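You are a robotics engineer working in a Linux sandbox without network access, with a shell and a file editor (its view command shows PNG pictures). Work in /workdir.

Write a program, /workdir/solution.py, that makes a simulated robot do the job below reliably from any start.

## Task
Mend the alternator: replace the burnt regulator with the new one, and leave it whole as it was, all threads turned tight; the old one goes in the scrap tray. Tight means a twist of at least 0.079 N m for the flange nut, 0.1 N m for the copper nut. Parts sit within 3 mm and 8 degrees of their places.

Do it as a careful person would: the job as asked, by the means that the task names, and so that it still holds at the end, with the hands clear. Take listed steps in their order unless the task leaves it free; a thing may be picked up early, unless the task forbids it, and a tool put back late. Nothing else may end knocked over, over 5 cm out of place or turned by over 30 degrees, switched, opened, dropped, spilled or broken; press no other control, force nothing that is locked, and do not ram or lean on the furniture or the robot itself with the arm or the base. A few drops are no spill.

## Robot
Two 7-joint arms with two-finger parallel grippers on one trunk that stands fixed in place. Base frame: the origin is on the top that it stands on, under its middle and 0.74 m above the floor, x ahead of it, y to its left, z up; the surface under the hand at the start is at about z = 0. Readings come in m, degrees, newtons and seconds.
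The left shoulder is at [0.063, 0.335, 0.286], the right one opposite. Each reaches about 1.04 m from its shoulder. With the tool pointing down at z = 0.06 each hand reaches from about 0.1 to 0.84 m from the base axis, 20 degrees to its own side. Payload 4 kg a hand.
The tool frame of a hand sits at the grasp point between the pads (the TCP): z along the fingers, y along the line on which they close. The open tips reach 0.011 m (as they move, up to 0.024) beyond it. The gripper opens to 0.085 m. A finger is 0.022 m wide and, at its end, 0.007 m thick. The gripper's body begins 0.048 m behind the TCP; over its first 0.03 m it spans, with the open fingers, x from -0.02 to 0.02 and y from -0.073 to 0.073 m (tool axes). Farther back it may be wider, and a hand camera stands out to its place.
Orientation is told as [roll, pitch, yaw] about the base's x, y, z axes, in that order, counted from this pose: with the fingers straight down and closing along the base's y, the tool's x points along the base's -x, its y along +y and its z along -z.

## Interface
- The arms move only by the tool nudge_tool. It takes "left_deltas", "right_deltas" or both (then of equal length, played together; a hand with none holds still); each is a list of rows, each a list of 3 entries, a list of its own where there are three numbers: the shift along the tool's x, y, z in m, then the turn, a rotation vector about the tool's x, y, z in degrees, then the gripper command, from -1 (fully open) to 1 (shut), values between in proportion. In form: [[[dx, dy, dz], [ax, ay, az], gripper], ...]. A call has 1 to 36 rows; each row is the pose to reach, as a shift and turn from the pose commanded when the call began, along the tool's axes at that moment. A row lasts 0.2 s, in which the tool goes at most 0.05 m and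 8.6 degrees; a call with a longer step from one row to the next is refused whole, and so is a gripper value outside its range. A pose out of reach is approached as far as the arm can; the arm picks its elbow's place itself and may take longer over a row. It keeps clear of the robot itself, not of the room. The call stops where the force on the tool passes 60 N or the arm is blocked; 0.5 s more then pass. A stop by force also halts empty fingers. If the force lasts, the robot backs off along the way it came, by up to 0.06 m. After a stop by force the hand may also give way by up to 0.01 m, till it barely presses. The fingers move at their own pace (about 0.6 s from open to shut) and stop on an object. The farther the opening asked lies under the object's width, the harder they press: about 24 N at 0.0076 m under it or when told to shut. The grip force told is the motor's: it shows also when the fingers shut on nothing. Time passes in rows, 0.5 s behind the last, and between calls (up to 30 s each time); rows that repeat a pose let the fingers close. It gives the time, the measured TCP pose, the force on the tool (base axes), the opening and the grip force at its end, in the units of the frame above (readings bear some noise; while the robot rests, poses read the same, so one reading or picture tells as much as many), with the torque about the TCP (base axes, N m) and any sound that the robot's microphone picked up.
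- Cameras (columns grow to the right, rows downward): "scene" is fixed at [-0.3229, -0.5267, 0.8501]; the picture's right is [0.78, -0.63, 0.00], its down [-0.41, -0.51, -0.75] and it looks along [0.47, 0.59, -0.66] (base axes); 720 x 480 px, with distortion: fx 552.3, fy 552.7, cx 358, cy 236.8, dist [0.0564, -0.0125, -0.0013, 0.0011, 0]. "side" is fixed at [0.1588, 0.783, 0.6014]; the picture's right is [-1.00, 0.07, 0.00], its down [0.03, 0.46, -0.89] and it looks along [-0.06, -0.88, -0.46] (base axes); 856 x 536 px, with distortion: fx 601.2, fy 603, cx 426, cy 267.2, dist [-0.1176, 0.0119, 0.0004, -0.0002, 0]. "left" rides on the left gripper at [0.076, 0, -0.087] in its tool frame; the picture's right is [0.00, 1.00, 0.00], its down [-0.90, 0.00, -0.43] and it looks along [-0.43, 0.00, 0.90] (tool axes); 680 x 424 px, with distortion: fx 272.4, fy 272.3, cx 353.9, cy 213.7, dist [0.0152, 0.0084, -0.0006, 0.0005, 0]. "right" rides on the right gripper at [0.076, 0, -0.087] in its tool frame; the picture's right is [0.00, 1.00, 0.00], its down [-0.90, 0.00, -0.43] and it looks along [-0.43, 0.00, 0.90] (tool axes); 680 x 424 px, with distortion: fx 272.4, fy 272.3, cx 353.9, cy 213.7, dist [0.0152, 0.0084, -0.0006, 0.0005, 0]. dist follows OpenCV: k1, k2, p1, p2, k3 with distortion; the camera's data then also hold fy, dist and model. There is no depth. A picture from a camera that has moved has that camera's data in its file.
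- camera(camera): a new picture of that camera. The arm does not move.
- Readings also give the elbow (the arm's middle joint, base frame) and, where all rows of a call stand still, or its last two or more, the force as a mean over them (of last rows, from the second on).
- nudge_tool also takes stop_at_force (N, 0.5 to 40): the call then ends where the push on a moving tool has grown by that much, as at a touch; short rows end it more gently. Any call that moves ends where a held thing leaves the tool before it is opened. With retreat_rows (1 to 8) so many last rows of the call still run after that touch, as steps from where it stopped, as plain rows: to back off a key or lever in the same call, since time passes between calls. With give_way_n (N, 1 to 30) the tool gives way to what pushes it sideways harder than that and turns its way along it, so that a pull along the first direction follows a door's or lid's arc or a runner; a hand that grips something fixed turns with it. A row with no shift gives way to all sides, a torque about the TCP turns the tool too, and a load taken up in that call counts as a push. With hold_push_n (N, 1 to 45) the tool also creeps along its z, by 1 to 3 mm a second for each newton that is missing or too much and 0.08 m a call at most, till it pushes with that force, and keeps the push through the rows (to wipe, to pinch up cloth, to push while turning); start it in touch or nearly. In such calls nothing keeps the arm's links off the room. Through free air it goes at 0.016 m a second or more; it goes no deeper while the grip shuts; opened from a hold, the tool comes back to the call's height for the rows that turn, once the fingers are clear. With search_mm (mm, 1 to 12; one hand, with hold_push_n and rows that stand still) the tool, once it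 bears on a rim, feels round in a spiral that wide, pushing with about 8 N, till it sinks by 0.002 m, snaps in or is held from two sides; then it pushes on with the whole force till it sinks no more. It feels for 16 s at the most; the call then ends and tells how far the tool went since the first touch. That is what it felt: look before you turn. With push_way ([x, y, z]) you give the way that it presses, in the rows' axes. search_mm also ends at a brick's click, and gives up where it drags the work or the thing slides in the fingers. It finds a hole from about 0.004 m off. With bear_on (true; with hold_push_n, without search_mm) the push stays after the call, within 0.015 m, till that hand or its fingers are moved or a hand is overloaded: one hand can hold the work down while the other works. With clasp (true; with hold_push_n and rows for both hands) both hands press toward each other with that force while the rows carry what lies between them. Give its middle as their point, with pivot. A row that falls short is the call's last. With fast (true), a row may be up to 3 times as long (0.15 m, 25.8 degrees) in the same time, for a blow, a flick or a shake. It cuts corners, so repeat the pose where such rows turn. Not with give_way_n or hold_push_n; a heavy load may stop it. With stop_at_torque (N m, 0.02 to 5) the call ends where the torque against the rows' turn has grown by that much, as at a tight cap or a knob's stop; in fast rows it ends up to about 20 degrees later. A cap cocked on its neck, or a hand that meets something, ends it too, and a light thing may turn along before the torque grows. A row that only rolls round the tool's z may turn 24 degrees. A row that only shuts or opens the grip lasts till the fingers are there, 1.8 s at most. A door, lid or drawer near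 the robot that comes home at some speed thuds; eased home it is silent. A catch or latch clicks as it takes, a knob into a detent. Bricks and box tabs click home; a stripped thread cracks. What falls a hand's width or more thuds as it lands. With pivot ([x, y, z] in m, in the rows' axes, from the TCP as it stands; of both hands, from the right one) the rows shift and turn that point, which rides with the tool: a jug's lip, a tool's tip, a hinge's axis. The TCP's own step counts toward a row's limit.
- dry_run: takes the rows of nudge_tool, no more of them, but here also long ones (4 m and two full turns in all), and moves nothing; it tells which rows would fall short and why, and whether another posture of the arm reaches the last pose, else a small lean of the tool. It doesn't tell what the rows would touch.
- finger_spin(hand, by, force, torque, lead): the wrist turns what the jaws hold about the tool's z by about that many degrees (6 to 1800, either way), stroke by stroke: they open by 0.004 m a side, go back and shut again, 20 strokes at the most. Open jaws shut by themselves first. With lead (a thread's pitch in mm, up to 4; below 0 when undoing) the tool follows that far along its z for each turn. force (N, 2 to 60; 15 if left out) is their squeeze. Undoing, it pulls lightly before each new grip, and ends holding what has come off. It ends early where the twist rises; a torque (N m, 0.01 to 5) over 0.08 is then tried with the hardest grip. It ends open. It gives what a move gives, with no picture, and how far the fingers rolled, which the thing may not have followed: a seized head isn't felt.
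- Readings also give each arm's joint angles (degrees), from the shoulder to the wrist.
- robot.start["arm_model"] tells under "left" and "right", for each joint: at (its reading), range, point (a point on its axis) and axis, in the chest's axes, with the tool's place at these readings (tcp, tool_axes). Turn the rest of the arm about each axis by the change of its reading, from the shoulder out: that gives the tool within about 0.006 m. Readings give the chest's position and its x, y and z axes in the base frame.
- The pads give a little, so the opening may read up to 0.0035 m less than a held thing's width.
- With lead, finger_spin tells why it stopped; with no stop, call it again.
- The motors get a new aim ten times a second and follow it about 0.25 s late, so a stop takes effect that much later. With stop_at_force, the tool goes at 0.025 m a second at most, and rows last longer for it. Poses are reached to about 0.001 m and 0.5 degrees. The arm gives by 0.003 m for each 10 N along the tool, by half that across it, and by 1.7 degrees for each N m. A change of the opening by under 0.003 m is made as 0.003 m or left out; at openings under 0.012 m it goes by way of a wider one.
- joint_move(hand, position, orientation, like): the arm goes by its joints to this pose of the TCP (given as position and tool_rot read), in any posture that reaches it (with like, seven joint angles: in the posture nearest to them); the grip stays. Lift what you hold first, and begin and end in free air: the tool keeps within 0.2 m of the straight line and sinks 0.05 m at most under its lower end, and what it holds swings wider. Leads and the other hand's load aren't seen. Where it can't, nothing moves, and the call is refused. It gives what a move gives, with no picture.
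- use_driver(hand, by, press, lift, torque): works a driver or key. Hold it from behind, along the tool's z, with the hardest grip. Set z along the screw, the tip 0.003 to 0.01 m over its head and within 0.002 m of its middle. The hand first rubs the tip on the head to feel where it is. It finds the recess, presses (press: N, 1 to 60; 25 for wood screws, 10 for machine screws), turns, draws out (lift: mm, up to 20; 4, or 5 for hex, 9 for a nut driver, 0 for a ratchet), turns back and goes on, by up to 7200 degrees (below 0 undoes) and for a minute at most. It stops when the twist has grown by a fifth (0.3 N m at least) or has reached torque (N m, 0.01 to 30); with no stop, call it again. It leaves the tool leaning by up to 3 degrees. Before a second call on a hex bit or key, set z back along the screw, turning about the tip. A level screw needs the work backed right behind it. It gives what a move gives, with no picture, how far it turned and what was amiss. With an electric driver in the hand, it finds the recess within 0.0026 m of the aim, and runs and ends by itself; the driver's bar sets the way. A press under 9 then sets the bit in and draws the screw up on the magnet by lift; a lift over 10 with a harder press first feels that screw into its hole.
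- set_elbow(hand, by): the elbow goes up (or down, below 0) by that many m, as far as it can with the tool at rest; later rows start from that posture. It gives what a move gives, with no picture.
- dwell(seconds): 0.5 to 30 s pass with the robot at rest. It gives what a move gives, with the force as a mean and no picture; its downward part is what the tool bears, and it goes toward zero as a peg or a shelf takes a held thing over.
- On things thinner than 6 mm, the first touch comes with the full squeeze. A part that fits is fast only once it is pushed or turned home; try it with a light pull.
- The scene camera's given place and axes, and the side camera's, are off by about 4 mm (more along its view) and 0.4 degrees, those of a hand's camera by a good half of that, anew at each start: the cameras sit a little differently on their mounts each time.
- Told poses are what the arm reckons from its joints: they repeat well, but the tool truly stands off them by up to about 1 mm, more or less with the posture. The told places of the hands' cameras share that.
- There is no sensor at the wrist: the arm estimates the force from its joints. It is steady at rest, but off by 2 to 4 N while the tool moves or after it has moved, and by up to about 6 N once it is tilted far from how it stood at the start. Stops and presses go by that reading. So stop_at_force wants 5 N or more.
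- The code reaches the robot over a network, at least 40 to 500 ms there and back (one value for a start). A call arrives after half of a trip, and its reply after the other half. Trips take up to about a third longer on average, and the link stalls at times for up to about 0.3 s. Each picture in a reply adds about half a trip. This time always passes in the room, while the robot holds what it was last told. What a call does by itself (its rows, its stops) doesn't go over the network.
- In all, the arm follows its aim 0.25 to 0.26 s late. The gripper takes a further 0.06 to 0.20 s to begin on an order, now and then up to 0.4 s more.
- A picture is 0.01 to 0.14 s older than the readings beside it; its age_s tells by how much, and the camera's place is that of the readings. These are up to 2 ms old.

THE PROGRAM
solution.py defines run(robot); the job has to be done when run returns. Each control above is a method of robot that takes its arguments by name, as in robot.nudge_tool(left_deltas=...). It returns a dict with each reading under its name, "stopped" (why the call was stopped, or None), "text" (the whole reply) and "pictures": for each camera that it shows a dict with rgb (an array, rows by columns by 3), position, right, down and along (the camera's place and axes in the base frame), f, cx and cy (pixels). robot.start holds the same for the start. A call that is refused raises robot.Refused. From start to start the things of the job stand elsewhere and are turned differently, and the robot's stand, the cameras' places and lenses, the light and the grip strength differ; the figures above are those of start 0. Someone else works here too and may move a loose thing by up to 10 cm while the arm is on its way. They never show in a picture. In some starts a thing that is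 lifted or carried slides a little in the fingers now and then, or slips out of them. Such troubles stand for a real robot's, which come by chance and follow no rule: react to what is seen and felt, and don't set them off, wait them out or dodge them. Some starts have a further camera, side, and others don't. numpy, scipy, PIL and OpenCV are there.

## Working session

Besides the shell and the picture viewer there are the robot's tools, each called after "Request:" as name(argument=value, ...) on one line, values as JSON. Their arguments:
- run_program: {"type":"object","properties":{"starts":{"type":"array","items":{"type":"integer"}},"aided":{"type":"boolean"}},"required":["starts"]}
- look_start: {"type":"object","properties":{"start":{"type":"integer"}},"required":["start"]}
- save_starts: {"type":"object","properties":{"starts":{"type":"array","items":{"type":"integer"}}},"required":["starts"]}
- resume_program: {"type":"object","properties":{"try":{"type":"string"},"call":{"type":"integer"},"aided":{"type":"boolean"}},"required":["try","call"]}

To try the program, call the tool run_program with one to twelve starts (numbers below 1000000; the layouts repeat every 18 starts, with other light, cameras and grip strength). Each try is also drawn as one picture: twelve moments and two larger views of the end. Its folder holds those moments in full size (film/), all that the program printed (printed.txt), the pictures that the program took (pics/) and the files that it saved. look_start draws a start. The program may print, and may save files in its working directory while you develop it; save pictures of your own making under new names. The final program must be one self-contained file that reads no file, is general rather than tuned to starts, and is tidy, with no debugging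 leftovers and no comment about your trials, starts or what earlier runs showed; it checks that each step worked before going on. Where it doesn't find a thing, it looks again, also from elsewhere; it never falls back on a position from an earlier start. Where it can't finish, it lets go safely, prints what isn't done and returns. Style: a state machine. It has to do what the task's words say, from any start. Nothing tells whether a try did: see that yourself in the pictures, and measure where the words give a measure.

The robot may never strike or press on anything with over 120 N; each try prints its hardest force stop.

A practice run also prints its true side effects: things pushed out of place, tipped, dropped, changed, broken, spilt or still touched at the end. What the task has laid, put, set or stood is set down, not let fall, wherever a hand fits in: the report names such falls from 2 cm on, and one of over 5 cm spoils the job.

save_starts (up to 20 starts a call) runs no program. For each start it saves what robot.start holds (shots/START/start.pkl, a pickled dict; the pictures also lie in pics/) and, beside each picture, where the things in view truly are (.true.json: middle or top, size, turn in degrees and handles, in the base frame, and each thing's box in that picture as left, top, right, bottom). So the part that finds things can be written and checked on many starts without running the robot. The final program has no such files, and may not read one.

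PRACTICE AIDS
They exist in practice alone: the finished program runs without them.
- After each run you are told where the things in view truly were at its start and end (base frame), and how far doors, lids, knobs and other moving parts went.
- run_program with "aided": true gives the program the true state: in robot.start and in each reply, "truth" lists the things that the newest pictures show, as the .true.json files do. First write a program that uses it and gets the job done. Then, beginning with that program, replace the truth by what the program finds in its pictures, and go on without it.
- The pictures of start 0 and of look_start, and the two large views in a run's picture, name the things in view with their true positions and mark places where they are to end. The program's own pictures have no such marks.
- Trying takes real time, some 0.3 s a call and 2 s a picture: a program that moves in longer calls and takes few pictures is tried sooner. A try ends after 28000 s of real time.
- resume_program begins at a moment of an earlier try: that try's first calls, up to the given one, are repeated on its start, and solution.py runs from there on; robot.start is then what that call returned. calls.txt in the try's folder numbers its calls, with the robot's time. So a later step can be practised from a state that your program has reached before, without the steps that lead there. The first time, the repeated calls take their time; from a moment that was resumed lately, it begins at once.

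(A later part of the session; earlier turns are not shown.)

Request:
run_program(starts=[5,6,12,13,14,17,23,31,32,35], aided=true)

```text
start 5: the program ran to its end; ended at 615 s after 271 calls; force stops 0; side effects: al burnt was dropped, not set down; picture: runs/025_start5/film.png
truly, at the start (base frame, m): new regulator middle [0.068, -0.133, 0.012], turned -111.0 degrees; alternator cover middle [0.2, 0.02, 0.153], turned -90.0 degrees; insulating bush middle [0.235, 0.05, 0.167], turned -90.0 degrees; flange nut middle [0.174, 0.06, 0.165], turned -90.0 degrees; flange nut middle [0.174, -0.02, 0.165], turned -90.0 degrees; copper nut middle [0.235, 0.05, 0.177], turned -90.0 degrees; burnt regulator middle [0.167, 0.02, 0.146], turned -90.0 degrees; scrap top [0.22, -0.194, 0.004], turned -73.0 degrees; alternator leaflet middle [0.47, 0.062, 0.133], turned -99.0 degrees
truly, at the end (base frame, m): new regulator middle [0.113, -0.169, 0.012], turned -47.0 degrees; slip ring guard middle [0.353, -0.434, 0.015], turned -121.0 degrees; alternator cover middle [0.291, 0.245, 0.024], turned -59.0 degrees; insulating bush middle [0.326, -0.013, 0.006], turned 140.0 degrees; flange nut middle [0.186, -0.138, 0.01], turned -91.0 degrees; flange nut middle [0.394, -0.149, 0.006], turned 17.0 degrees; copper nut middle [0.246, 0.037, 0.011], turned -95.0 degrees; burnt regulator middle [0.375, -0.143, 0.014], turned -102.0 degrees; scrap top [0.226, -0.192, 0.004], turned -75.0 degrees; scrap tray middle [0.226, -0.192, 0.015], turned -75.0 degrees; bearing cap middle [0.435, -0.31, 0.01], turned -92.0 degrees; clear lid middle [0.24, -0.545, 0.032], turned -90.0 degrees; grey relay middle [0.105, -0.55, 0.026], turned -90.0 degrees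; alternator leaflet middle [0.469, 0.063, 0.133], turned -99.0 degrees; green relay middle [0.045, -0.55, 0.026], turned -90.0 degrees; relay block middle [0.075, -0.58, 0.009], turned -90.0 degrees
end DROP new regulator 614

start 6: the program ran to its end; ended at 732 s after 727 calls; force stops 0; side effects: al regulator is still touched; al burnt was dropped, not set down; picture: runs/025_start6/film.png
truly, at the start (base frame, m): new regulator middle [0.085, -0.112, 0.012], turned -59.0 degrees; alternator cover middle [0.2, 0.02, 0.153], turned -90.0 degrees; insulating bush middle [0.235, 0.05, 0.167], turned -90.0 degrees; flange nut middle [0.174, 0.06, 0.165], turned -90.0 degrees; flange nut middle [0.174, -0.02, 0.165], turned -90.0 degrees; copper nut middle [0.235, 0.05, 0.177], turned -90.0 degrees; burnt regulator middle [0.167, 0.02, 0.146], turned -90.0 degrees; scrap top [0.23, -0.198, 0.004], turned -89.0 degrees; alternator leaflet middle [0.452, 0.077, 0.133], turned -99.0 degrees; scrap tray middle [0.23, -0.198, 0.015], turned -89.0 degrees
truly, at the end (base frame, m): new regulator middle [0.087, -0.112, 0.032], turned -58.0 degrees; slip ring guard middle [0.066, -0.181, 0.012], turned 110.0 degrees; alternator cover middle [0.277, 0.229, 0.024], turned -58.0 degrees; insulating bush middle [0.357, -0.203, 0.006], turned -95.0 degrees; flange nut middle [0.013, -0.153, 0.006], turned 142.0 degrees; flange nut middle [0.122, -0.133, 0.004], turned 15.0 degrees; copper nut middle [0.613, -0.321, 0.005], turned 57.0 degrees; burnt regulator middle [0.534, -0.182, 0.012], turned 11.0 degrees; scrap top [0.23, -0.198, 0.004], turned -89.0 degrees; scrap tray middle [0.23, -0.198, 0.015], turned -89.0 degrees; clear lid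 middle [0.24, -0.545, 0.032], turned -90.0 degrees; bearing cap middle [0.435, -0.31, 0.01], turned -92.0 degrees; alternator leaflet middle [0.452, 0.077, 0.133], turned -99.0 degrees; grey relay middle [0.105, -0.55, 0.026], turned -90.0 degrees; green relay middle [0.045, -0.55, 0.026], turned -90.0 degrees; black relay middle [0.105, -0.61, 0.026], turned -90.0 degrees
end PUT_ASIDE new regulator 599

start 12: the program ran to its end; ended at 625 s after 278 calls; force stops 0; side effects: al nut on the floor; al burnt was dropped, not set down; picture: runs/025_start12/film.png
truly, at the start (base frame, m): new regulator middle [0.044, -0.183, 0.012], turned 3.0 degrees; alternator cover middle [0.2, 0.02, 0.153], turned -90.0 degrees; insulating bush middle [0.235, 0.05, 0.167], turned -90.0 degrees; flange nut middle [0.174, 0.06, 0.165], turned -90.0 degrees; flange nut middle [0.174, -0.02, 0.165], turned -90.0 degrees; copper nut middle [0.235, 0.05, 0.177], turned -90.0 degrees; burnt regulator middle [0.167, 0.02, 0.146], turned -90.0 degrees; scrap top [0.193, -0.18, 0.004], turned -93.0 degrees; alternator leaflet middle [0.418, -0.02, 0.133], turned -92.0 degrees
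truly, at the end (base frame, m): new regulator middle [0.336, -0.396, 0.012], turned 105.0 degrees; slip ring guard middle [0.068, -0.008, 0.015], turned -153.0 degrees; alternator cover middle [0.319, 0.319, 0.024], turned -29.0 degrees; insulating bush middle [0.253, 0.183, 0.011], turned 111.0 degrees; flange nut middle [0.214, 1.487, -0.736], turned 148.0 degrees; flange nut middle [0.012, -0.28, 0.006], turned -77.0 degrees; copper nut middle [0.437, 0.37, 0.005], turned 59.0 degrees; burnt regulator middle [0.17, -0.414, 0.012], turned -170.0 degrees; scrap top [0.194, -0.18, 0.004], turned -93.0 degrees; scrap tray middle [0.194, -0.18, 0.015], turned -93.0 degrees; bearing cap middle [0.435, -0.31, 0.01], turned -92.0 degrees; clear lid middle [0.24, -0.545, 0.032], turned -90.0 degrees; alternator leaflet middle [0.418, -0.02, 0.133], turned -92.0 degrees; grey relay middle [0.105, -0.55, 0.026], turned -90.0 degrees; green relay middle [0.045, -0.55, 0.026], turned -90.0 degrees; relay block middle [0.075, -0.58, 0.009], turned -90.0 degrees
end DROP new regulator 624

start 13: the program ran to its end; ended at 572 s after 273 calls; force stops 0; side effects: al burnt was dropped, not set down; picture: runs/025_start13/film.png
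truly, at the start (base frame, m): new regulator middle [0.11, -0.121, 0.012], turned -138.0 degrees; slip ring guard middle [0.198, 0.07, 0.146], turned -90.0 degrees; alternator cover middle [0.2, 0.07, 0.153], turned -90.0 degrees; insulating bush middle [0.235, 0.1, 0.167], turned -90.0 degrees; flange nut middle [0.174, 0.11, 0.165], turned -90.0 degrees; flange nut middle [0.174, 0.03, 0.165], turned -90.0 degrees; copper nut middle [0.235, 0.1, 0.177], turned -90.0 degrees; burnt regulator middle [0.167, 0.07, 0.146], turned -90.0 degrees; scrap top [0.289, -0.16, 0.004], turned -92.0 degrees; alternator leaflet middle [0.491, 0.019, 0.133], turned -86.0 degrees; scrap tray middle [0.289, -0.16, 0.015], turned -92.0 degrees; bearing cap middle [0.435, -0.26, 0.01], turned -92.0 degrees
truly, at the end (base frame, m): new regulator middle [0.179, -0.115, 0.012], turned 25.0 degrees; slip ring guard middle [0.336, -0.041, 0.009], turned 105.0 degrees; alternator cover middle [0.329, 0.347, 0.024], turned -32.0 degrees; insulating bush middle [0.297, 0.184, 0.006], turned -165.0 degrees; flange nut middle [0.431, 0.459, 0.006], turned 21.0 degrees; flange nut middle [0.201, 0.009, 0.01], turned 74.0 degrees; copper nut middle [0.238, -0.004, 0.011], turned -80.0 degrees; burnt regulator middle [0.152, -0.395, 0.012], turned 1.0 degrees; scrap top [0.289, -0.16, 0.004], turned -92.0 degrees; scrap tray middle [0.289, -0.16, 0.015], turned -92.0 degrees; bearing cap middle [0.435, -0.26, 0.01], turned -92.0 degrees; alternator leaflet middle [0.491, 0.019, 0.133], turned -86.0 degrees; clear lid middle [0.24, -0.497, 0.032], turned -89.0 degrees; grey relay middle [0.105, -0.5, 0.026], turned -90.0 degrees; green relay middle [0.045, -0.5, 0.026], turned -90.0 degrees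; relay block middle [0.075, -0.53, 0.009], turned -90.0 degrees
end DROP new regulator 572

start 14: the program ran to its end; ended at 590 s after 280 calls; force stops 0; side effects: al regulator on the floor; al burnt was dropped, not set down; picture: runs/025_start14/film.png
truly, at the start (base frame, m): new regulator middle [0.101, -0.202, 0.012], turned -121.0 degrees; slip ring guard middle [0.148, 0.12, 0.146], turned -90.0 degrees; alternator cover middle [0.15, 0.12, 0.153], turned -90.0 degrees; insulating bush middle [0.185, 0.15, 0.167], turned -90.0 degrees; flange nut middle [0.124, 0.16, 0.165], turned -90.0 degrees; flange nut middle [0.124, 0.08, 0.165], turned -90.0 degrees; copper nut middle [0.185, 0.15, 0.177], turned -90.0 degrees; burnt regulator middle [0.117, 0.12, 0.146], turned -90.0 degrees; scrap top [0.189, -0.06, 0.004], turned -4.0 degrees; alternator leaflet middle [0.46, 0.119, 0.133], turned -85.0 degrees; bearing cap middle [0.385, -0.21, 0.01], turned -92.0 degrees
truly, at the end (base frame, m): new regulator middle [0.418, -0.087, -0.728], turned -91.0 degrees; slip ring guard middle [0.342, 0.18, 0.012], turned -48.0 degrees; alternator cover middle [0.244, -0.24, 0.024], turned -103.0 degrees; insulating bush middle [0.335, -0.22, 0.006], turned 54.0 degrees; flange nut middle [0.022, 0.062, 0.006], turned -110.0 degrees; flange nut middle [0.37, 0.006, 0.004], turned 77.0 degrees; copper nut middle [0.192, 0.115, 0.013], turned 165.0 degrees; burnt regulator middle [0.303, 0.101, 0.012], turned -14.0 degrees; scrap top [0.188, -0.06, 0.004], turned -4.0 degrees; bearing cap middle [0.385, -0.21, 0.01], turned -92.0 degrees; alternator leaflet middle [0.462, 0.119, 0.133], turned -85.0 degrees; scrap tray middle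 [0.188, -0.06, 0.015], turned -4.0 degrees; clear lid middle [0.19, -0.445, 0.032], turned -90.0 degrees; fuse board leaflet middle [0.424, -0.7, 0.133], turned -90.0 degrees
end DROP new regulator 589

start 17: the program ran to its end; ended at 622 s after 259 calls; force stops 0; side effects: al burnt was dropped, not set down; picture: runs/025_start17/film.png
truly, at the start (base frame, m): new regulator middle [0.051, -0.12, 0.012], turned -113.0 degrees; alternator cover middle [0.2, 0.02, 0.153], turned -90.0 degrees; insulating bush middle [0.235, 0.05, 0.167], turned -90.0 degrees; flange nut middle [0.174, 0.06, 0.165], turned -90.0 degrees; flange nut middle [0.174, -0.02, 0.165], turned -90.0 degrees; copper nut middle [0.235, 0.05, 0.177], turned -90.0 degrees; burnt regulator middle [0.167, 0.02, 0.146], turned -90.0 degrees; scrap top [0.196, -0.183, 0.004], turned -173.0 degrees; alternator leaflet middle [0.45, -0.021, 0.133], turned -74.0 degrees
truly, at the end (base frame, m): new regulator middle [0.286, -0.422, 0.012], turned 139.0 degrees; slip ring guard middle [0.246, -0.438, 0.015], turned 98.0 degrees; alternator cover middle [0.32, 0.301, 0.024], turned -30.0 degrees; insulating bush middle [0.189, -0.189, 0.01], turned -47.0 degrees; flange nut middle [0.209, -0.44, 0.004], turned -98.0 degrees; flange nut middle [0.292, -0.206, 0.004], turned 47.0 degrees; copper nut middle [0.368, -0.377, 0.007], turned -163.0 degrees; burnt regulator middle [0.448, -0.4, 0.012], turned 100.0 degrees; scrap top [0.196, -0.183, 0.004], turned -173.0 degrees; scrap tray middle [0.196, -0.183, 0.015], turned -173.0 degrees; bearing cap middle [0.435, -0.31, 0.01], turned -92.0 degrees; alternator leaflet middle [0.45, -0.021, 0.133], turned -74.0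 degrees; clear lid middle [0.24, -0.547, 0.032], turned -90.0 degrees; grey relay middle [0.105, -0.55, 0.026], turned -90.0 degrees; green relay middle [0.045, -0.55, 0.026], turned -90.0 degrees; relay block middle [0.075, -0.58, 0.009], turned -90.0 degrees
end DROP new regulator 622

start 23: the program ran to its end; ended at 307 s after 194 calls; force stops 0; side effects: none; picture: runs/025_start23/film.png
truly, at the start (base frame, m): new regulator middle [0.068, -0.133, 0.012], turned -111.0 degrees; alternator cover middle [0.2, 0.02, 0.153], turned -90.0 degrees; insulating bush middle [0.235, 0.05, 0.167], turned -90.0 degrees; flange nut middle [0.174, 0.06, 0.165], turned -90.0 degrees; flange nut middle [0.174, -0.02, 0.165], turned -90.0 degrees; copper nut middle [0.235, 0.05, 0.177], turned -90.0 degrees; burnt regulator middle [0.167, 0.02, 0.146], turned -90.0 degrees; scrap top [0.22, -0.194, 0.004], turned -73.0 degrees; alternator leaflet middle [0.47, 0.062, 0.133], turned -99.0 degrees; bearing cap middle [0.435, -0.31, 0.01], turned -92.0 degrees; scrap tray middle [0.22, -0.194, 0.015], turned -73.0 degrees
truly, at the end (base frame, m): new regulator middle [0.068, -0.133, 0.012], turned -111.0 degrees; alternator cover middle [0.2, 0.02, 0.153], turned -90.0 degrees; insulating bush middle [0.235, 0.05, 0.167], turned -90.0 degrees; flange nut middle [0.174, 0.06, 0.165], turned -90.0 degrees; flange nut middle [0.174, -0.02, 0.165], turned -90.0 degrees; copper nut middle [0.235, 0.05, 0.177], turned -90.0 degrees; burnt regulator middle [0.167, 0.02, 0.146], turned -90.0 degrees; scrap top [0.22, -0.194, 0.004], turned -73.0 degrees; alternator leaflet middle [0.47, 0.062, 0.133], turned -99.0 degrees; clear lid middle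 [0.24, -0.545, 0.032], turned -90.0 degrees; grey relay middle [0.105, -0.55, 0.026], turned -90.0 degrees; scrap tray middle [0.22, -0.194, 0.015], turned -73.0 degrees; black relay middle [0.105, -0.61, 0.026], turned -90.0 degrees
end SURVEY None 300

start 31: the program ran to its end; ended at 573 s after 278 calls; force stops 0; side effects: al burnt was dropped, not set down; picture: runs/025_start31/film.png
truly, at the start (base frame, m): new regulator middle [0.11, -0.121, 0.012], turned -138.0 degrees; slip ring guard middle [0.198, 0.07, 0.146], turned -90.0 degrees; alternator cover middle [0.2, 0.07, 0.153], turned -90.0 degrees; insulating bush middle [0.235, 0.1, 0.167], turned -90.0 degrees; flange nut middle [0.174, 0.11, 0.165], turned -90.0 degrees; flange nut middle [0.174, 0.03, 0.165], turned -90.0 degrees; copper nut middle [0.235, 0.1, 0.177], turned -90.0 degrees; burnt regulator middle [0.167, 0.07, 0.146], turned -90.0 degrees; scrap top [0.289, -0.16, 0.004], turned -92.0 degrees; alternator leaflet middle [0.491, 0.019, 0.133], turned -86.0 degrees; scrap tray middle [0.289, -0.16, 0.015], turned -92.0 degrees; bearing cap middle [0.435, -0.26, 0.01], turned -92.0 degrees
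truly, at the end (base frame, m): 
end DROP new regulator 573

start 32: the program ran to its end; ended at 294 s after 141 calls; force stops 6, the hardest at 60 N; side effects: none; picture: runs/025_start32/film.png
truly, at the start (base frame, m): new regulator middle [0.101, -0.202, 0.012], turned -121.0 degrees; alternator cover middle [0.15, 0.12, 0.153], turned -90.0 degrees; insulating bush middle [0.185, 0.15, 0.167], turned -90.0 degrees; flange nut middle [0.124, 0.16, 0.165], turned -90.0 degrees; flange nut middle [0.124, 0.08, 0.165], turned -90.0 degrees; copper nut middle [0.185, 0.15, 0.177], turned -90.0 degrees; burnt regulator middle [0.117, 0.12, 0.146], turned -90.0 degrees; scrap top [0.189, -0.06, 0.004], turned -4.0 degrees; alternator leaflet middle [0.46, 0.119, 0.133], turned -85.0 degrees; bearing cap middle [0.385, -0.21, 0.01], turned -92.0 degrees
truly, at the end (base frame, m): new regulator middle [0.101, -0.202, 0.012], turned -121.0 degrees; slip ring guard middle [0.148, 0.12, 0.146], turned -90.0 degrees; alternator cover middle [0.15, 0.12, 0.153], turned -90.0 degrees; insulating bush middle [0.588, 0.48, 0.01], turned -166.0 degrees; flange nut middle [0.124, 0.16, 0.165], turned -90.0 degrees; flange nut middle [0.124, 0.08, 0.165], turned -90.0 degrees; copper nut middle [0.296, 0.319, 0.007], turned 125.0 degrees; burnt regulator middle [0.117, 0.12, 0.146], turned -90.0 degrees; scrap top [0.189, -0.06, 0.004], turned -4.0 degrees; fuse board leaflet middle [0.424, -0.7, 0.133], turned -90.0 degrees; clear lid middle [0.19, -0.445, 0.032], turned -90.0 degrees
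end SEARCH insulating bush 294

start 35: the program ran to its end; ended at 594 s after 270 calls; force stops 0; side effects: al burnt was dropped, not set down; picture: runs/025_start35/film.png
truly, at the start (base frame, m): new regulator middle [0.051, -0.12, 0.012], turned -113.0 degrees; alternator cover middle [0.2, 0.02, 0.153], turned -90.0 degrees; insulating bush middle [0.235, 0.05, 0.167], turned -90.0 degrees; flange nut middle [0.174, 0.06, 0.165], turned -90.0 degrees; flange nut middle [0.174, -0.02, 0.165], turned -90.0 degrees; copper nut middle [0.235, 0.05, 0.177], turned -90.0 degrees; burnt regulator middle [0.167, 0.02, 0.146], turned -90.0 degrees; scrap top [0.196, -0.183, 0.004], turned -173.0 degrees; alternator leaflet middle [0.45, -0.021, 0.133], turned -74.0 degrees; bearing cap middle [0.435, -0.31, 0.01], turned -92.0 degrees; scrap tray middle [0.196, -0.183, 0.015], turned -173.0 degrees
truly, at the end (base frame, m): new regulator middle [0.184, -0.292, 0.012], turned 175.0 degrees; slip ring guard middle [0.308, -0.361, 0.015], turned 3.0 degrees; alternator cover middle [0.321, 0.312, 0.024], turned -28.0 degrees; insulating bush middle [0.312, -0.111, 0.011], turned -10.0 degrees; flange nut middle [0.19, -0.42, 0.004], turned 17.0 degrees; flange nut middle [-0.005, -0.17, 0.006], turned -59.0 degrees; copper nut middle [0.304, -0.06, 0.005], turned -111.0 degrees; burnt regulator middle [0.236, -0.403, 0.012], turned -88.0 degrees; scrap top [0.196, -0.183, 0.004], turned -173.0 degrees; scrap tray middle [0.196, -0.183, 0.015], turned -173.0 degrees; bearing cap middle [0.435, -0.31, 0.01], turned -92.0 degrees; clear lid middle [0.24, -0.545, 0.032], turned -90.0 degrees; grey relay middle [0.105, -0.55, 0.026],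 turned -90.0 degrees; green relay middle [0.045, -0.55, 0.026], turned -90.0 degrees; relay block middle [0.075, -0.58, 0.009], turned -90.0 degrees; black relay middle [0.105, -0.61, 0.026], turned -90.0 degrees
end DROP new regulator 594
```

```bash
cd /workdir; ls; ls dev; wc -l src/*; cat dev/b.sh; cat dev/log.py; cat dev/drop.py
```

```text
bak
dev
pics
runs
shots
solution.py
src
start0
tmp
aid.py
b.sh
ba1.py
drop.py
e1.py
e10.py
e11.py
e2.py
e3.py
e4.py
e5.py
e6.py
e7.py
e8.py
e9.py
ed.py
edge0.py
felt.py
fits.py
g1.py
g2.py
g3.py
h.py
l.sh
lay.py
lib0.py
lib1.py
log.py
m1.py
mc.py
mk.sh
mont.py
q.sh
slides.py
sum.sh
t1.py
t2.py
t3.py
t4.py
v1.py
v10.py
v11.py
v2.py
v3.py
v4.py
v5.py
v6.py
v7.py
v8.py
v9.py
vis0.py
w1.py
  190 src/a_geometry.py
  156 src/b_things.py
  269 src/c_vision.py
  147 src/d_arm.py
  207 src/e_bench.py
  559 src/f_job.py
 1528 total
#!/bin/bash
# build: b.sh [tails...]
cd /workdir; cat src/[a-z]_*.py "$@" > solution.py; python3 -c "import ast;ast.parse(open('solution.py').read())"


# dev logging
import json as _json, pickle as _pickle, time as _time, traceback as _tb
_LOG=open('log.txt','w'); _PICS=[]; _J=[None]
np.set_printoptions(precision=1,suppress=True,linewidth=200)
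def log(*a): _print(*a,file=_LOG,flush=True)
_print=print
def print(*a): log('PRINT',*a)
def P4(p): return np.r_[p[:3,3],yaw_of(p)]
def tpose(t):
    c=1000*np.array(t.get('centre',t.get('top'))); dx={'new regulator':6.4,'burnt regulator':6.4,'slip ring guard':2.5}.get(t['name'],0)
    return frame(c[0],c[1],1000*t.get('foot_top_z',[c[2]/1000])[0],t['yaw']+90)@frame(dx)
def truth_of(r,name,near):
    ts=[t for t in (r.get('truth') or []) if t['name']==name]
    return min(ts,key=lambda t:np.linalg.norm(1000*np.array(t['centre'])-near[:3,3])) if ts else None
class Spy:
    def __init__(s,robot): s.r=robot; s.start=robot.start; s.Refused=robot.Refused; s.last=robot.start; s.n=0; s.clock=0
    def __getattr__(s,name):
        def call(**kw):
            r=getattr(s.r,name)(**kw); s.n+=1; j=_J[0]; s.clock=r.get('clock',s.clock)
            if name!='dry_run': s.last=r
            if name=='set_elbow': log('NOTE elbow',kw)
            if name in('nudge_tool','finger_spin','joint_move'):
                if name=='joint_move': log('NOTE untwist')
                h='right' if 'right_deltas' in kw or kw.get('hand')=='right' else 'left'
                pose=motion(1000*np.array(r[h+'_position']),Rotation.from_euler('xyz',r[h+'_tool_rot'],degrees=True).as_rotvec(degrees=True))@frame(yaw=180)
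                t=j.part and truth_of(r,j.part.name,pose); x=''
                if t: x='T %s tilt %s'%(P4(inverse(pose)@tpose(t)) if apart(pose,tpose(t))<40 else 'abs %s'%P4(tpose(t)),t['tilt'])
                extra=[l for l in r['text'].split('\n') if any(w in l for w in('sound','heard','rolled','thud','crack','click','short'))]
                log(f"  {s.n} [{r['clock']:.0f}] {h[0]} {len(kw.get(h+'_deltas',[]))} {P4(pose)} w={1000*r[h+'_width']:.1f} gf={r[h+'_grasp_force']} F={r[h+'_contact_force']} Tz={r[h+'_torque'][2]} q={[round(a) for a in r[h+'_joint angles']]} {x} {r['stopped'] or ''} {extra or ''}")
            elif name=='dry_run' and 'every row is in reach' not in r: log('  dry',r['text'][:200])
            return r
        return call
_look=Arm.look
def look(self):
    p=_look(self); j=_J[0]; p.n=self.robot.n
    _PICS.append(dict(n=p.n,side=self.side,hand=p.hand,opening=p.opening,error=self.mount_error,part=j.part and j.part.name,place=j.part and j.part.place.name,state=j.state,
                      mount=self.mount,grip=j.grip,pose=j.part and j.part.pose,seat=j.part and j.part.seat,alt=None if j.bench.alternator is None else j.bench.alternator.copy(),leaflet=j.bench.leaflet,tray=j.bench.tray,truth=self.robot.last.get('truth')))
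    _pickle.dump(_PICS,open('pics.pkl','wb')); log('  %d pic'%p.n); return p
Arm.look=look
_sight=sight
def sight(picture,kind,guess,*a,**k):
    q=_sight(picture,kind,guess,*a,**k); j=_J[0]; t=truth_of(j.arm.robot.last,j.part.name,guess); x=''
    if t and q is not None: e=P4(q)-P4(tpose(t)); e[3]=0 if kind.round else wrap(e[3]); x='vs true %s tilt %s'%(e,t['tilt'])
    m=None if q is None else inverse(guess)@q
    log('    sight',j.part.name,'%.2f %.2f'%SEEN[-1],'NONE' if q is None else 'vs guess %s'%np.r_[m[:3,3],turn_of(m)],x); return q
_scan=scan
def scan(p,k,places):
    F=_scan(p,k,places); log('    scan',[float(x) for x in SEEN[-1]],[P4(f[1]).round().tolist() for f in sorted(F,key=lambda f:-f[0])[:3]]); return F
_search=search
def search(pictures,pattern,area,screens=()):
    r=_search(pictures,pattern,area,screens)
    if area[1]-area[0]>50: log('    find',pattern.colour.__name__,len(pictures),P4(r[0]),round(float(r[1]),2))
    return r
_step=Job.step
def step(self,state):
    self.state=state.name
    if state is State.BACK_OFF and self.part: log('NOTE',self.part.place.name,[(t['centre'],t['yaw'],t['tilt']) for t in (self.arm.robot.last.get('truth') or []) if t['name']==self.part.name])
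    if state is not State.NEXT: log('STATE',state.name,self.part and self.part.name,'call',self.arm.robot.n,'t',round(self.arm.robot.clock),'cpu',round(_time.process_time()))
    s=_step(self,state)
    if state is State.SURVEY: log('SURVEY',P4(self.bench.alternator),P4(self.bench.leaflet),P4(self.bench.tray),self.new.pose is not None and P4(self.new.pose),self.arm.mount_error[:3,3])
    return s
Job.step=step
def run(robot):
    j=_J[0]=DevJob(Spy(robot))
    try: j.run()
    except Exception: log(_tb.format_exc()); _print('CRASH',_tb.format_exc()[-300:])
    log('END t',j.arm.robot.clock); _print('end',j.state,j.part and j.part.name,round(j.arm.robot.clock))
DevJob=Job


# dev: drop every part with a lean and photograph how it lies
_rng=np.random.default_rng()
class DropJob(Job):
    def true(self,part,near):
        return truth_of(self.arm.robot.last,part.name,near)
    def put_aside(self):
        part,arm=self.part,self.arm
        if part is self.cover: self.bench.kept_free=[]
        pose=self.parking(part,self.grasp); hand=at_height(pose@self.grip,230)
        self.travel(hand)
        if part is not self.cover:
            for _ in range(12):
                a=_rng.uniform(0,2*np.pi); lean=_rng.uniform(50,85)
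                goal=motion(hand[:3,3],(lean*np.cos(a),lean*np.sin(a),0))@frame(yaw=yaw_of(hand)); way=arm.line(arm.aim,goal)
                if gap(way,hand_skin(45),self.bench.obstacles())>10 and arm.can_follow(way): arm.play(way); break
        arm.set_jaws(self.grasp.opening+10); arm.robot.dwell(seconds=2); arm.go(hand)
        part.place,part.pose=Place.TRAY if part is self.burnt else Place.LOOSE,pose
        self.state='DROP'
        for above in (220,75,75):
            lo=self.bench.lookout(arm,part.pose,above)
            if above==75 and lo is not None and self.flip:
                alt=arm.with_wrist(raised(part.pose,80),70 if arm.wrist<0 else -70)@frame(x=-20)
                if self.bench.room(arm,alt,85,self.bench.obstacles())>8: lo=alt
            self.flip=above==75
            if lo is None: continue
            self.view(lo); t=self.true(part,part.pose)
            if t: part.pose=frame(1000*t['centre'][0],1000*t['centre'][1])
        log('DROP',part.name,P4(pose)[:2],t and (t['centre'],t['yaw'],t['tilt']))
        if part is self.new: return State.DONE
        if part is self.burnt: self.part=self.new; return State.PICK_UP
        return State.NEXT
    flip=False
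    scrap=put_aside
    def errand(self): return State.PUT_ASIDE
DevJob=DropJob
```

```bash
cd /workdir; cat src/a_geometry.py src/b_things.py
```

```text
"""Mend the alternator: take it apart, swap the regulator and build it up again.

Lengths are millimetres and angles degrees; poses are 4 x 4 matrices in the base frame.
A hand's frame has its origin at the TCP, z up along the fingers and x toward its camera.
A part's frame has its origin in the part's underside.
"""
import collections
import enum
import itertools
import math
from dataclasses import dataclass, field
from functools import cache, cached_property

import cv2
import numpy as np
from scipy.ndimage import binary_dilation, gaussian_filter
from scipy.optimize import least_squares
from scipy.spatial import ConvexHull
from scipy.spatial.transform import Rotation


class Trouble(Exception):
    """A step has not worked."""


# ---------------------------------------------------------------------------- geometry

def wrap(angle):
    return (angle + 180) % 360 - 180


def motion(shift=(0, 0, 0), turn=(0, 0, 0)):
    pose = np.eye(4)
    pose[:3, :3] = Rotation.from_rotvec(turn, degrees=True).as_matrix()
    pose[:3, 3] = shift
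    return pose


def frame(x=0, y=0, z=0, yaw=0):
    return motion((x, y, z), (0, 0, yaw))


def inverse(pose):
    return np.linalg.inv(pose)


def apply(pose, points):
    return np.asarray(points) @ pose[:3, :3].T + pose[:3, 3]


def turn_of(pose):
    return Rotation.from_matrix(pose[:3, :3]).as_rotvec(degrees=True)


def yaw_of(pose):
    return math.degrees(math.atan2(pose[1, 0] - pose[0, 1], pose[0, 0] + pose[1, 1]))


def lean_of(pose):
    return turn_of(pose @ frame(yaw=-yaw_of(pose)))


def angle_of(pose):
    return float(np.linalg.norm(turn_of(pose)))


def raised(pose, by):
    return frame(z=by) @ pose


def at_height(pose, z):
    return raised(pose, z - pose[2, 3])


def apart(one, other):
    """The level distance between two poses."""
    return math.dist(one[:2, 3], other[:2, 3])


def circle(x, y, radius, count, start=0, end=360):
    angles = np.radians(np.linspace(start, end, count, endpoint=end - start < 360))
    return np.c_[x + radius * np.cos(angles), y + radius * np.sin(angles)]


def level(outline, z):
    return np.c_[outline, np.full(len(outline), float(z))]


def lattice(*axes):
    return np.stack(np.meshgrid(*axes, indexing="ij"), -1).reshape(-1, len(axes))


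def rectangle(xs, ys):
    return lattice(xs, ys)[[0, 1, 3, 2, 0]]


def between(start, end, spacing):
    count = max(1, int(np.linalg.norm(np.subtract(end, start)) / spacing))
    return np.linspace(start, end, 2 * count + 1)[1::2]


class Solid:
    """A convex body, spanned by its corners."""

    def __init__(self, corners):
        self.corners = np.asarray(corners, float)
        self.hull = ConvexHull(self.corners)
        planes = np.unique(self.hull.equations.round(4) + 0.0, axis=0).astype(np.float32)
        self.normals, self.offsets = planes[:, :3], planes[:, 3]

    def moved(self, pose):
        return Solid(apply(pose, self.corners))

    def gap(self, points):
        """How far the points at least lie outside."""
        return (points @ self.normals.T + self.offsets).max(-1)

    def blocks(self, eye, points, swell=0.0):
        """Whether the body, swollen by so much, stands between the eye and each point."""
        height = (self.normals @ eye + self.offsets - swell).astype(np.float32)
        climb = (points - eye).astype(np.float32) @ self.normals.T
        crossing = -height / np.where(climb == 0, 1e-9, climb)
        enter = np.where(climb < 0, crossing, 0).max(-1)
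        leave = np.where(climb >= 0, crossing, 1).min(-1)
        return np.maximum(enter, 0) < np.minimum(leave, 1)

    def skin(self, spacing):
        pairs = {tuple(sorted(pair)) for face in self.hull.simplices
                 for pair in itertools.combinations(face, 2)}
        lines = [between(self.corners[a], self.corners[b], spacing) for a, b in pairs]
        return np.vstack([self.corners, *lines])


def box(xs, ys, zs):
    return Solid(lattice(xs, ys, zs))


def column(outline, bottom, top):
    return Solid(np.vstack([level(outline, bottom), level(outline, top)]))


class Shape:
    """How a thing looks: the solids that hide things, and the edges that show."""

    def __init__(self, spacing=1.5):
        self.spacing = spacing
        self.solids, self.barrels, self.points, self.tangents = [], [], [], []

    def line(self, *corners):
        for start, end in zip(corners, corners[1:]):
            points, way = between(start, end, self.spacing), np.subtract(end, start)
            self.points.extend(points)
            self.tangents.extend([way / np.linalg.norm(way)] * len(points))
        return self

    def ring(self, x, y, radius, z):
        count = max(16, int(2 * math.pi * radius / self.spacing))
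        self.points.extend(level(circle(x, y, radius, count), z))
        self.tangents.extend(level(circle(0, 0, 1, count, 90, 450), 0))
        return self

    def cylinder(self, x, y, radius, bottom, top):
        self.solids.append(column(circle(x, y, radius, 20), bottom, top))
        self.barrels.append((x, y, radius, bottom, top))
        return self.ring(x, y, radius, bottom).ring(x, y, radius, top)

    def block(self, xs, ys, zs):
        self.solids.append(box(xs, ys, zs))
        outline = rectangle(xs, ys)
        for corner in outline[:4]:
            self.line((*corner, zs[0]), (*corner, zs[1]))
        return self.line(*level(outline, zs[0])).line(*level(outline, zs[1]))

    @cached_property
    def radius(self):
        return np.linalg.norm(np.array(self.points)[:, :2], axis=1).max()

    def edges(self, eye):
        """Points on the edges that are seen from the eye, and the edges' ways there."""
        sides = Shape(self.spacing)
        for x, y, radius, bottom, top in self.barrels:
            toward = math.degrees(math.atan2(eye[1] - y, eye[0] - x))
            aside = math.degrees(math.acos(min(1, radius / math.dist(eye[:2], (x, y)))))
            for spot in circle(x, y, radius, 2, toward - aside, toward + aside):
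                sides.line((*spot, bottom), (*spot, top))
        points = np.array(self.points + sides.points)
        shown = np.ones(len(points), bool)
        for solid in self.solids:
            shown &= ~solid.blocks(eye, points + (0, 0, 0.3), swell=-0.1)
        return points[shown], np.array(self.tangents + sides.tangents)[shown]


# ---------------------------------------------------------------------------- the things

STUDS = ((-26.4, 39.9), (-26.4, -39.9))
TERMINAL = (34.6, 30.0)
COVER_SEAT, COVER_TOP, HUB_TOP = 129.0, 161.0, 134.0
COVER_SLOTS = (10, -10, -30, -50, -70, -90, -150, -170, 170, 150, 95, 75)
COVER_LABEL = (21.2, 46.2)
TRAY_FLOOR, TRAY_RIM = 4.0, 30.0
LEAFLET_FRONT, LEAFLET_HEIGHT, LEAFLET_SLOPE = -96.5, 265.0, 0.6


def cover_shape(z=0.0):
    shape = Shape(2.5).cylinder(0, 0, 64.3, z, z + 32).cylinder(0, 0, 13.6, z + 32, z + 48)
    for yaw, side in itertools.product(COVER_SLOTS, (-1, 1)):
        shape.line(*apply(frame(yaw=yaw), [(25, 1.9 * side, z + 32), (53, 3.2 * side, z + 32)]))
    return shape


def nut_shape(flange, flats, bore, x=0.0, y=0.0, z=0.0, shape=None):
    shape = (shape or Shape(1.0)).ring(x, y, flange / 2, z + 0.6)
    shape.solids.append(column(circle(x, y, flats / 2, 12), z, z + 8.8))
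    return shape.ring(x, y, flats / 2 - 0.1, z + 8.8).ring(x, y, bore / 2 + 0.15, z + 8.8)


def bush_shape():
    return Shape(1.0).cylinder(0, 0, 10.4, 0, 11.7).ring(0, 0, 4.4, 11.7)


def whole_shape():
    """The alternator's top with all parts on it."""
    shape = cover_shape(COVER_SEAT).cylinder(*TERMINAL, 10.4, COVER_TOP, COVER_TOP + 11.7)
    for stud in STUDS:
        nut_shape(14, 10, 6, *stud, COVER_TOP, shape)
    return nut_shape(17, 13, 8, *TERMINAL, COVER_TOP + 12, shape)


def regulator_shape():
    shape = (Shape().block((-17.6, 8.4), (-21.6, 21.6), (0, 16.3))
             .block((-29, -16), (-10.5, 10.5), (2, 13))
             .block((8.6, 16.5), (-7, 7), (2, 18))
             .block((-4.8, 4.8), (-34, 34), (0, 8.8)))
    for _, y in STUDS:
        shape.cylinder(0, y, 6.4, 0, 24).ring(0, y, 3.5, 24)
    for y in np.arange(-3, 4) * 6.0:
        shape.line(*level(rectangle((-16, 6.5), (y - 0.8, y + 0.8)), 21.6))
    return shape


def guard_shape():
    outline = np.vstack([circle(0, 0, 12.4, 16, -112, 112), [(-17.5, 6.2), (-17.5, -6.2)]])
    wall = circle(0, 0, 12.4, 14, -95, 95)
    shape = Shape().line(*level([*outline, outline[0]], 23)).line(*level(wall, 0))
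    shape.solids += [column(outline, 21, 23), column(wall, 0, 23)]
    return shape


def on_leaflet(spots):
    y, z = np.array(spots, float).T
    return np.c_[LEAFLET_FRONT + LEAFLET_SLOPE * z, y, z]


ALTERNATOR_SOLIDS = (box((-76, 76), (-101, 101), (0, 12)), box((-18, 18), (-94, 94), (0, 50)),
                     column(circle(0, 0, 67, 16), 0, 178),
                     column(circle(*TERMINAL, 11, 8), 0, 188))
TOP_SOLIDS = (*(column(circle(*stud, 7, 8), 0, 173) for stud in STUDS),
              column(circle(*TERMINAL, 11, 8), 0, 188), column(circle(0, 0, 14, 8), 0, 177))
BOLT_SOLIDS = tuple(column(circle(*spot, 8, 8), 0, 21) for spot in lattice((-60, 60), (-85, 85)))
TRAY_WALLS = tuple([box((56 * side, 61 * side), (-81, 81), (0, TRAY_RIM)) for side in (-1, 1)]
                   + [box((-61, 61), (76 * side, 81 * side), (0, TRAY_RIM)) for side in (-1, 1)])
TRAY_SOLID = box((-61, 61), (-81, 81), (0, TRAY_RIM))
LEAFLET_SOLID = Solid([(x, y, z) for y in (-211, 211) for x, z in (
    (LEAFLET_FRONT, 0), (LEAFLET_FRONT + LEAFLET_SLOPE * LEAFLET_HEIGHT, LEAFLET_HEIGHT),
    (97, LEAFLET_HEIGHT), (97, 0))])
POST_SOLIDS = (column(circle(0, 0, 50, 12), 0, 75), box((-112, 74), (-28, 28), (65, 105)),
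               column(circle(-73, 0, 37, 8), 70, 125),
               Solid(np.vstack([level(circle(4, 0, 25, 8), 100),
                                level(circle(-186, 0, 25, 8), 800)])))


def finger_reach(opening):
    """How far the fingertips stand beyond the TCP."""
    return 24 - 57 + math.sqrt(57 ** 2 - (opening / 2 - 5) ** 2)


def finger_solids(opening):
    tip, solids = -finger_reach(opening), [box((-20, 20), (-22, 22), (48, 90))]
    for side in (-1, 1):
        inner = opening / 2 * side
        solids += [box((-11, 11), (inner, inner + 7.5 * side), (tip, tip + 38)),
                   box((-11, 11), (inner + 5 * side, inner + 15 * side), (tip + 17, tip + 45)),
                   Solid(np.vstack([
                       lattice((-19, 19), (inner + 4 * side, inner + 30 * side), (tip + 38,)),
                       lattice((-19, 19), (10 * side, 73 * side), (74, 88))]))]
    return solids


WRIST_SOLIDS = (column(circle(0, 0, 43, 10), 88, 330), box((57, 103), (-22, 22), (77, 120)),
                box((30, 93), (-48, 48), (136, 168)), box((-58, -35), (-21, 21), (84, 126)))


# ---------------------------------------------------------------------------- colours

def ramp(values, low, high):
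    return np.clip((values - low) / (high - low), 0, 1)


def dark(r, g, b):
    return 1 - ramp(np.maximum(np.maximum(r, g), b), 0.4, 0.55)


def red(r, g, b):
    return ramp((r - np.maximum(g, b)) / (r + 0.1), 0.12, 0.3) * ramp((b - g) / (r + 0.1), -0.2, -0.1)


def yellow(r, g, b):
    return ramp((g - b) / (r + 0.1), 0.2, 0.35)


def blue(r, g, b):
    return ramp((b - np.maximum(r, g)) / (b + 0.1), 0.08, 0.2)


@dataclass
class Pattern:
    """Spots of a thing that have a colour, and spots about it that have not."""
    colour: object
    inside: np.ndarray
    outside: np.ndarray
    blur: float
    step: float
    yaws: tuple = (0,)


COVER_PATTERN = Pattern(
    dark, level(np.vstack([circle(0, 0, 18, 6), circle(0, 0, 40, 10), circle(0, 0, 58, 20)]), COVER_TOP),
    level(circle(0, 0, 74, 24), COVER_TOP), 3, 4)
LEAFLET_PATTERN = Pattern(
    red, on_leaflet([(163, 180), (140, 170), (112, 175), (18, 173), (-12, 169), (18, 97), (-12, 93),
                     (152, 96), (124, 91), (24, 32), (2, 23), (-22, 28), (-94, 64), (-94, 22),
                     (-172, 64), (-172, 22)]),
    on_leaflet([(190, 185), (70, 178), (-55, 175), (70, 100), (-55, 100), (190, 100), (70, 28),
                (-62, 35), (-133, 42), (-200, 42), (140, 148), (2, 146), (-133, 90), (140, 65)]),
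    3, 10, tuple(range(-60, 61, 4)))
TRAY_PATTERN = Pattern(
    yellow, level(lattice((-48, -24, 0, 24, 48), (-68, -34, 0, 34, 68)), 20),
    level(np.vstack([lattice((-70, 70), range(-70, 71, 28)), lattice(range(-50, 51, 25), (-90, 90))]), 20),
    3, 10, tuple(range(-90, 90, 6)))
REGULATOR_PATTERN = Pattern(
    blue, np.vstack([level(lattice((-15, -4, 7), (-19, -9, 0, 9, 19)), 14),
                     level(lattice((-26, -21), (-7, 0, 7)), 12), [(12, 0, 16)],
                     level(lattice((-2, 2), (-31, -26, 26, 31)), 8)]),
    level([(-35, 0), (22, 0), *lattice((-25, 15), (-17, 17)), *lattice((-14, 12), (-30, 30)),
           (0, -50), (0, 50)], 8),
    1, 6, tuple(range(-180, 180, 10)))
```

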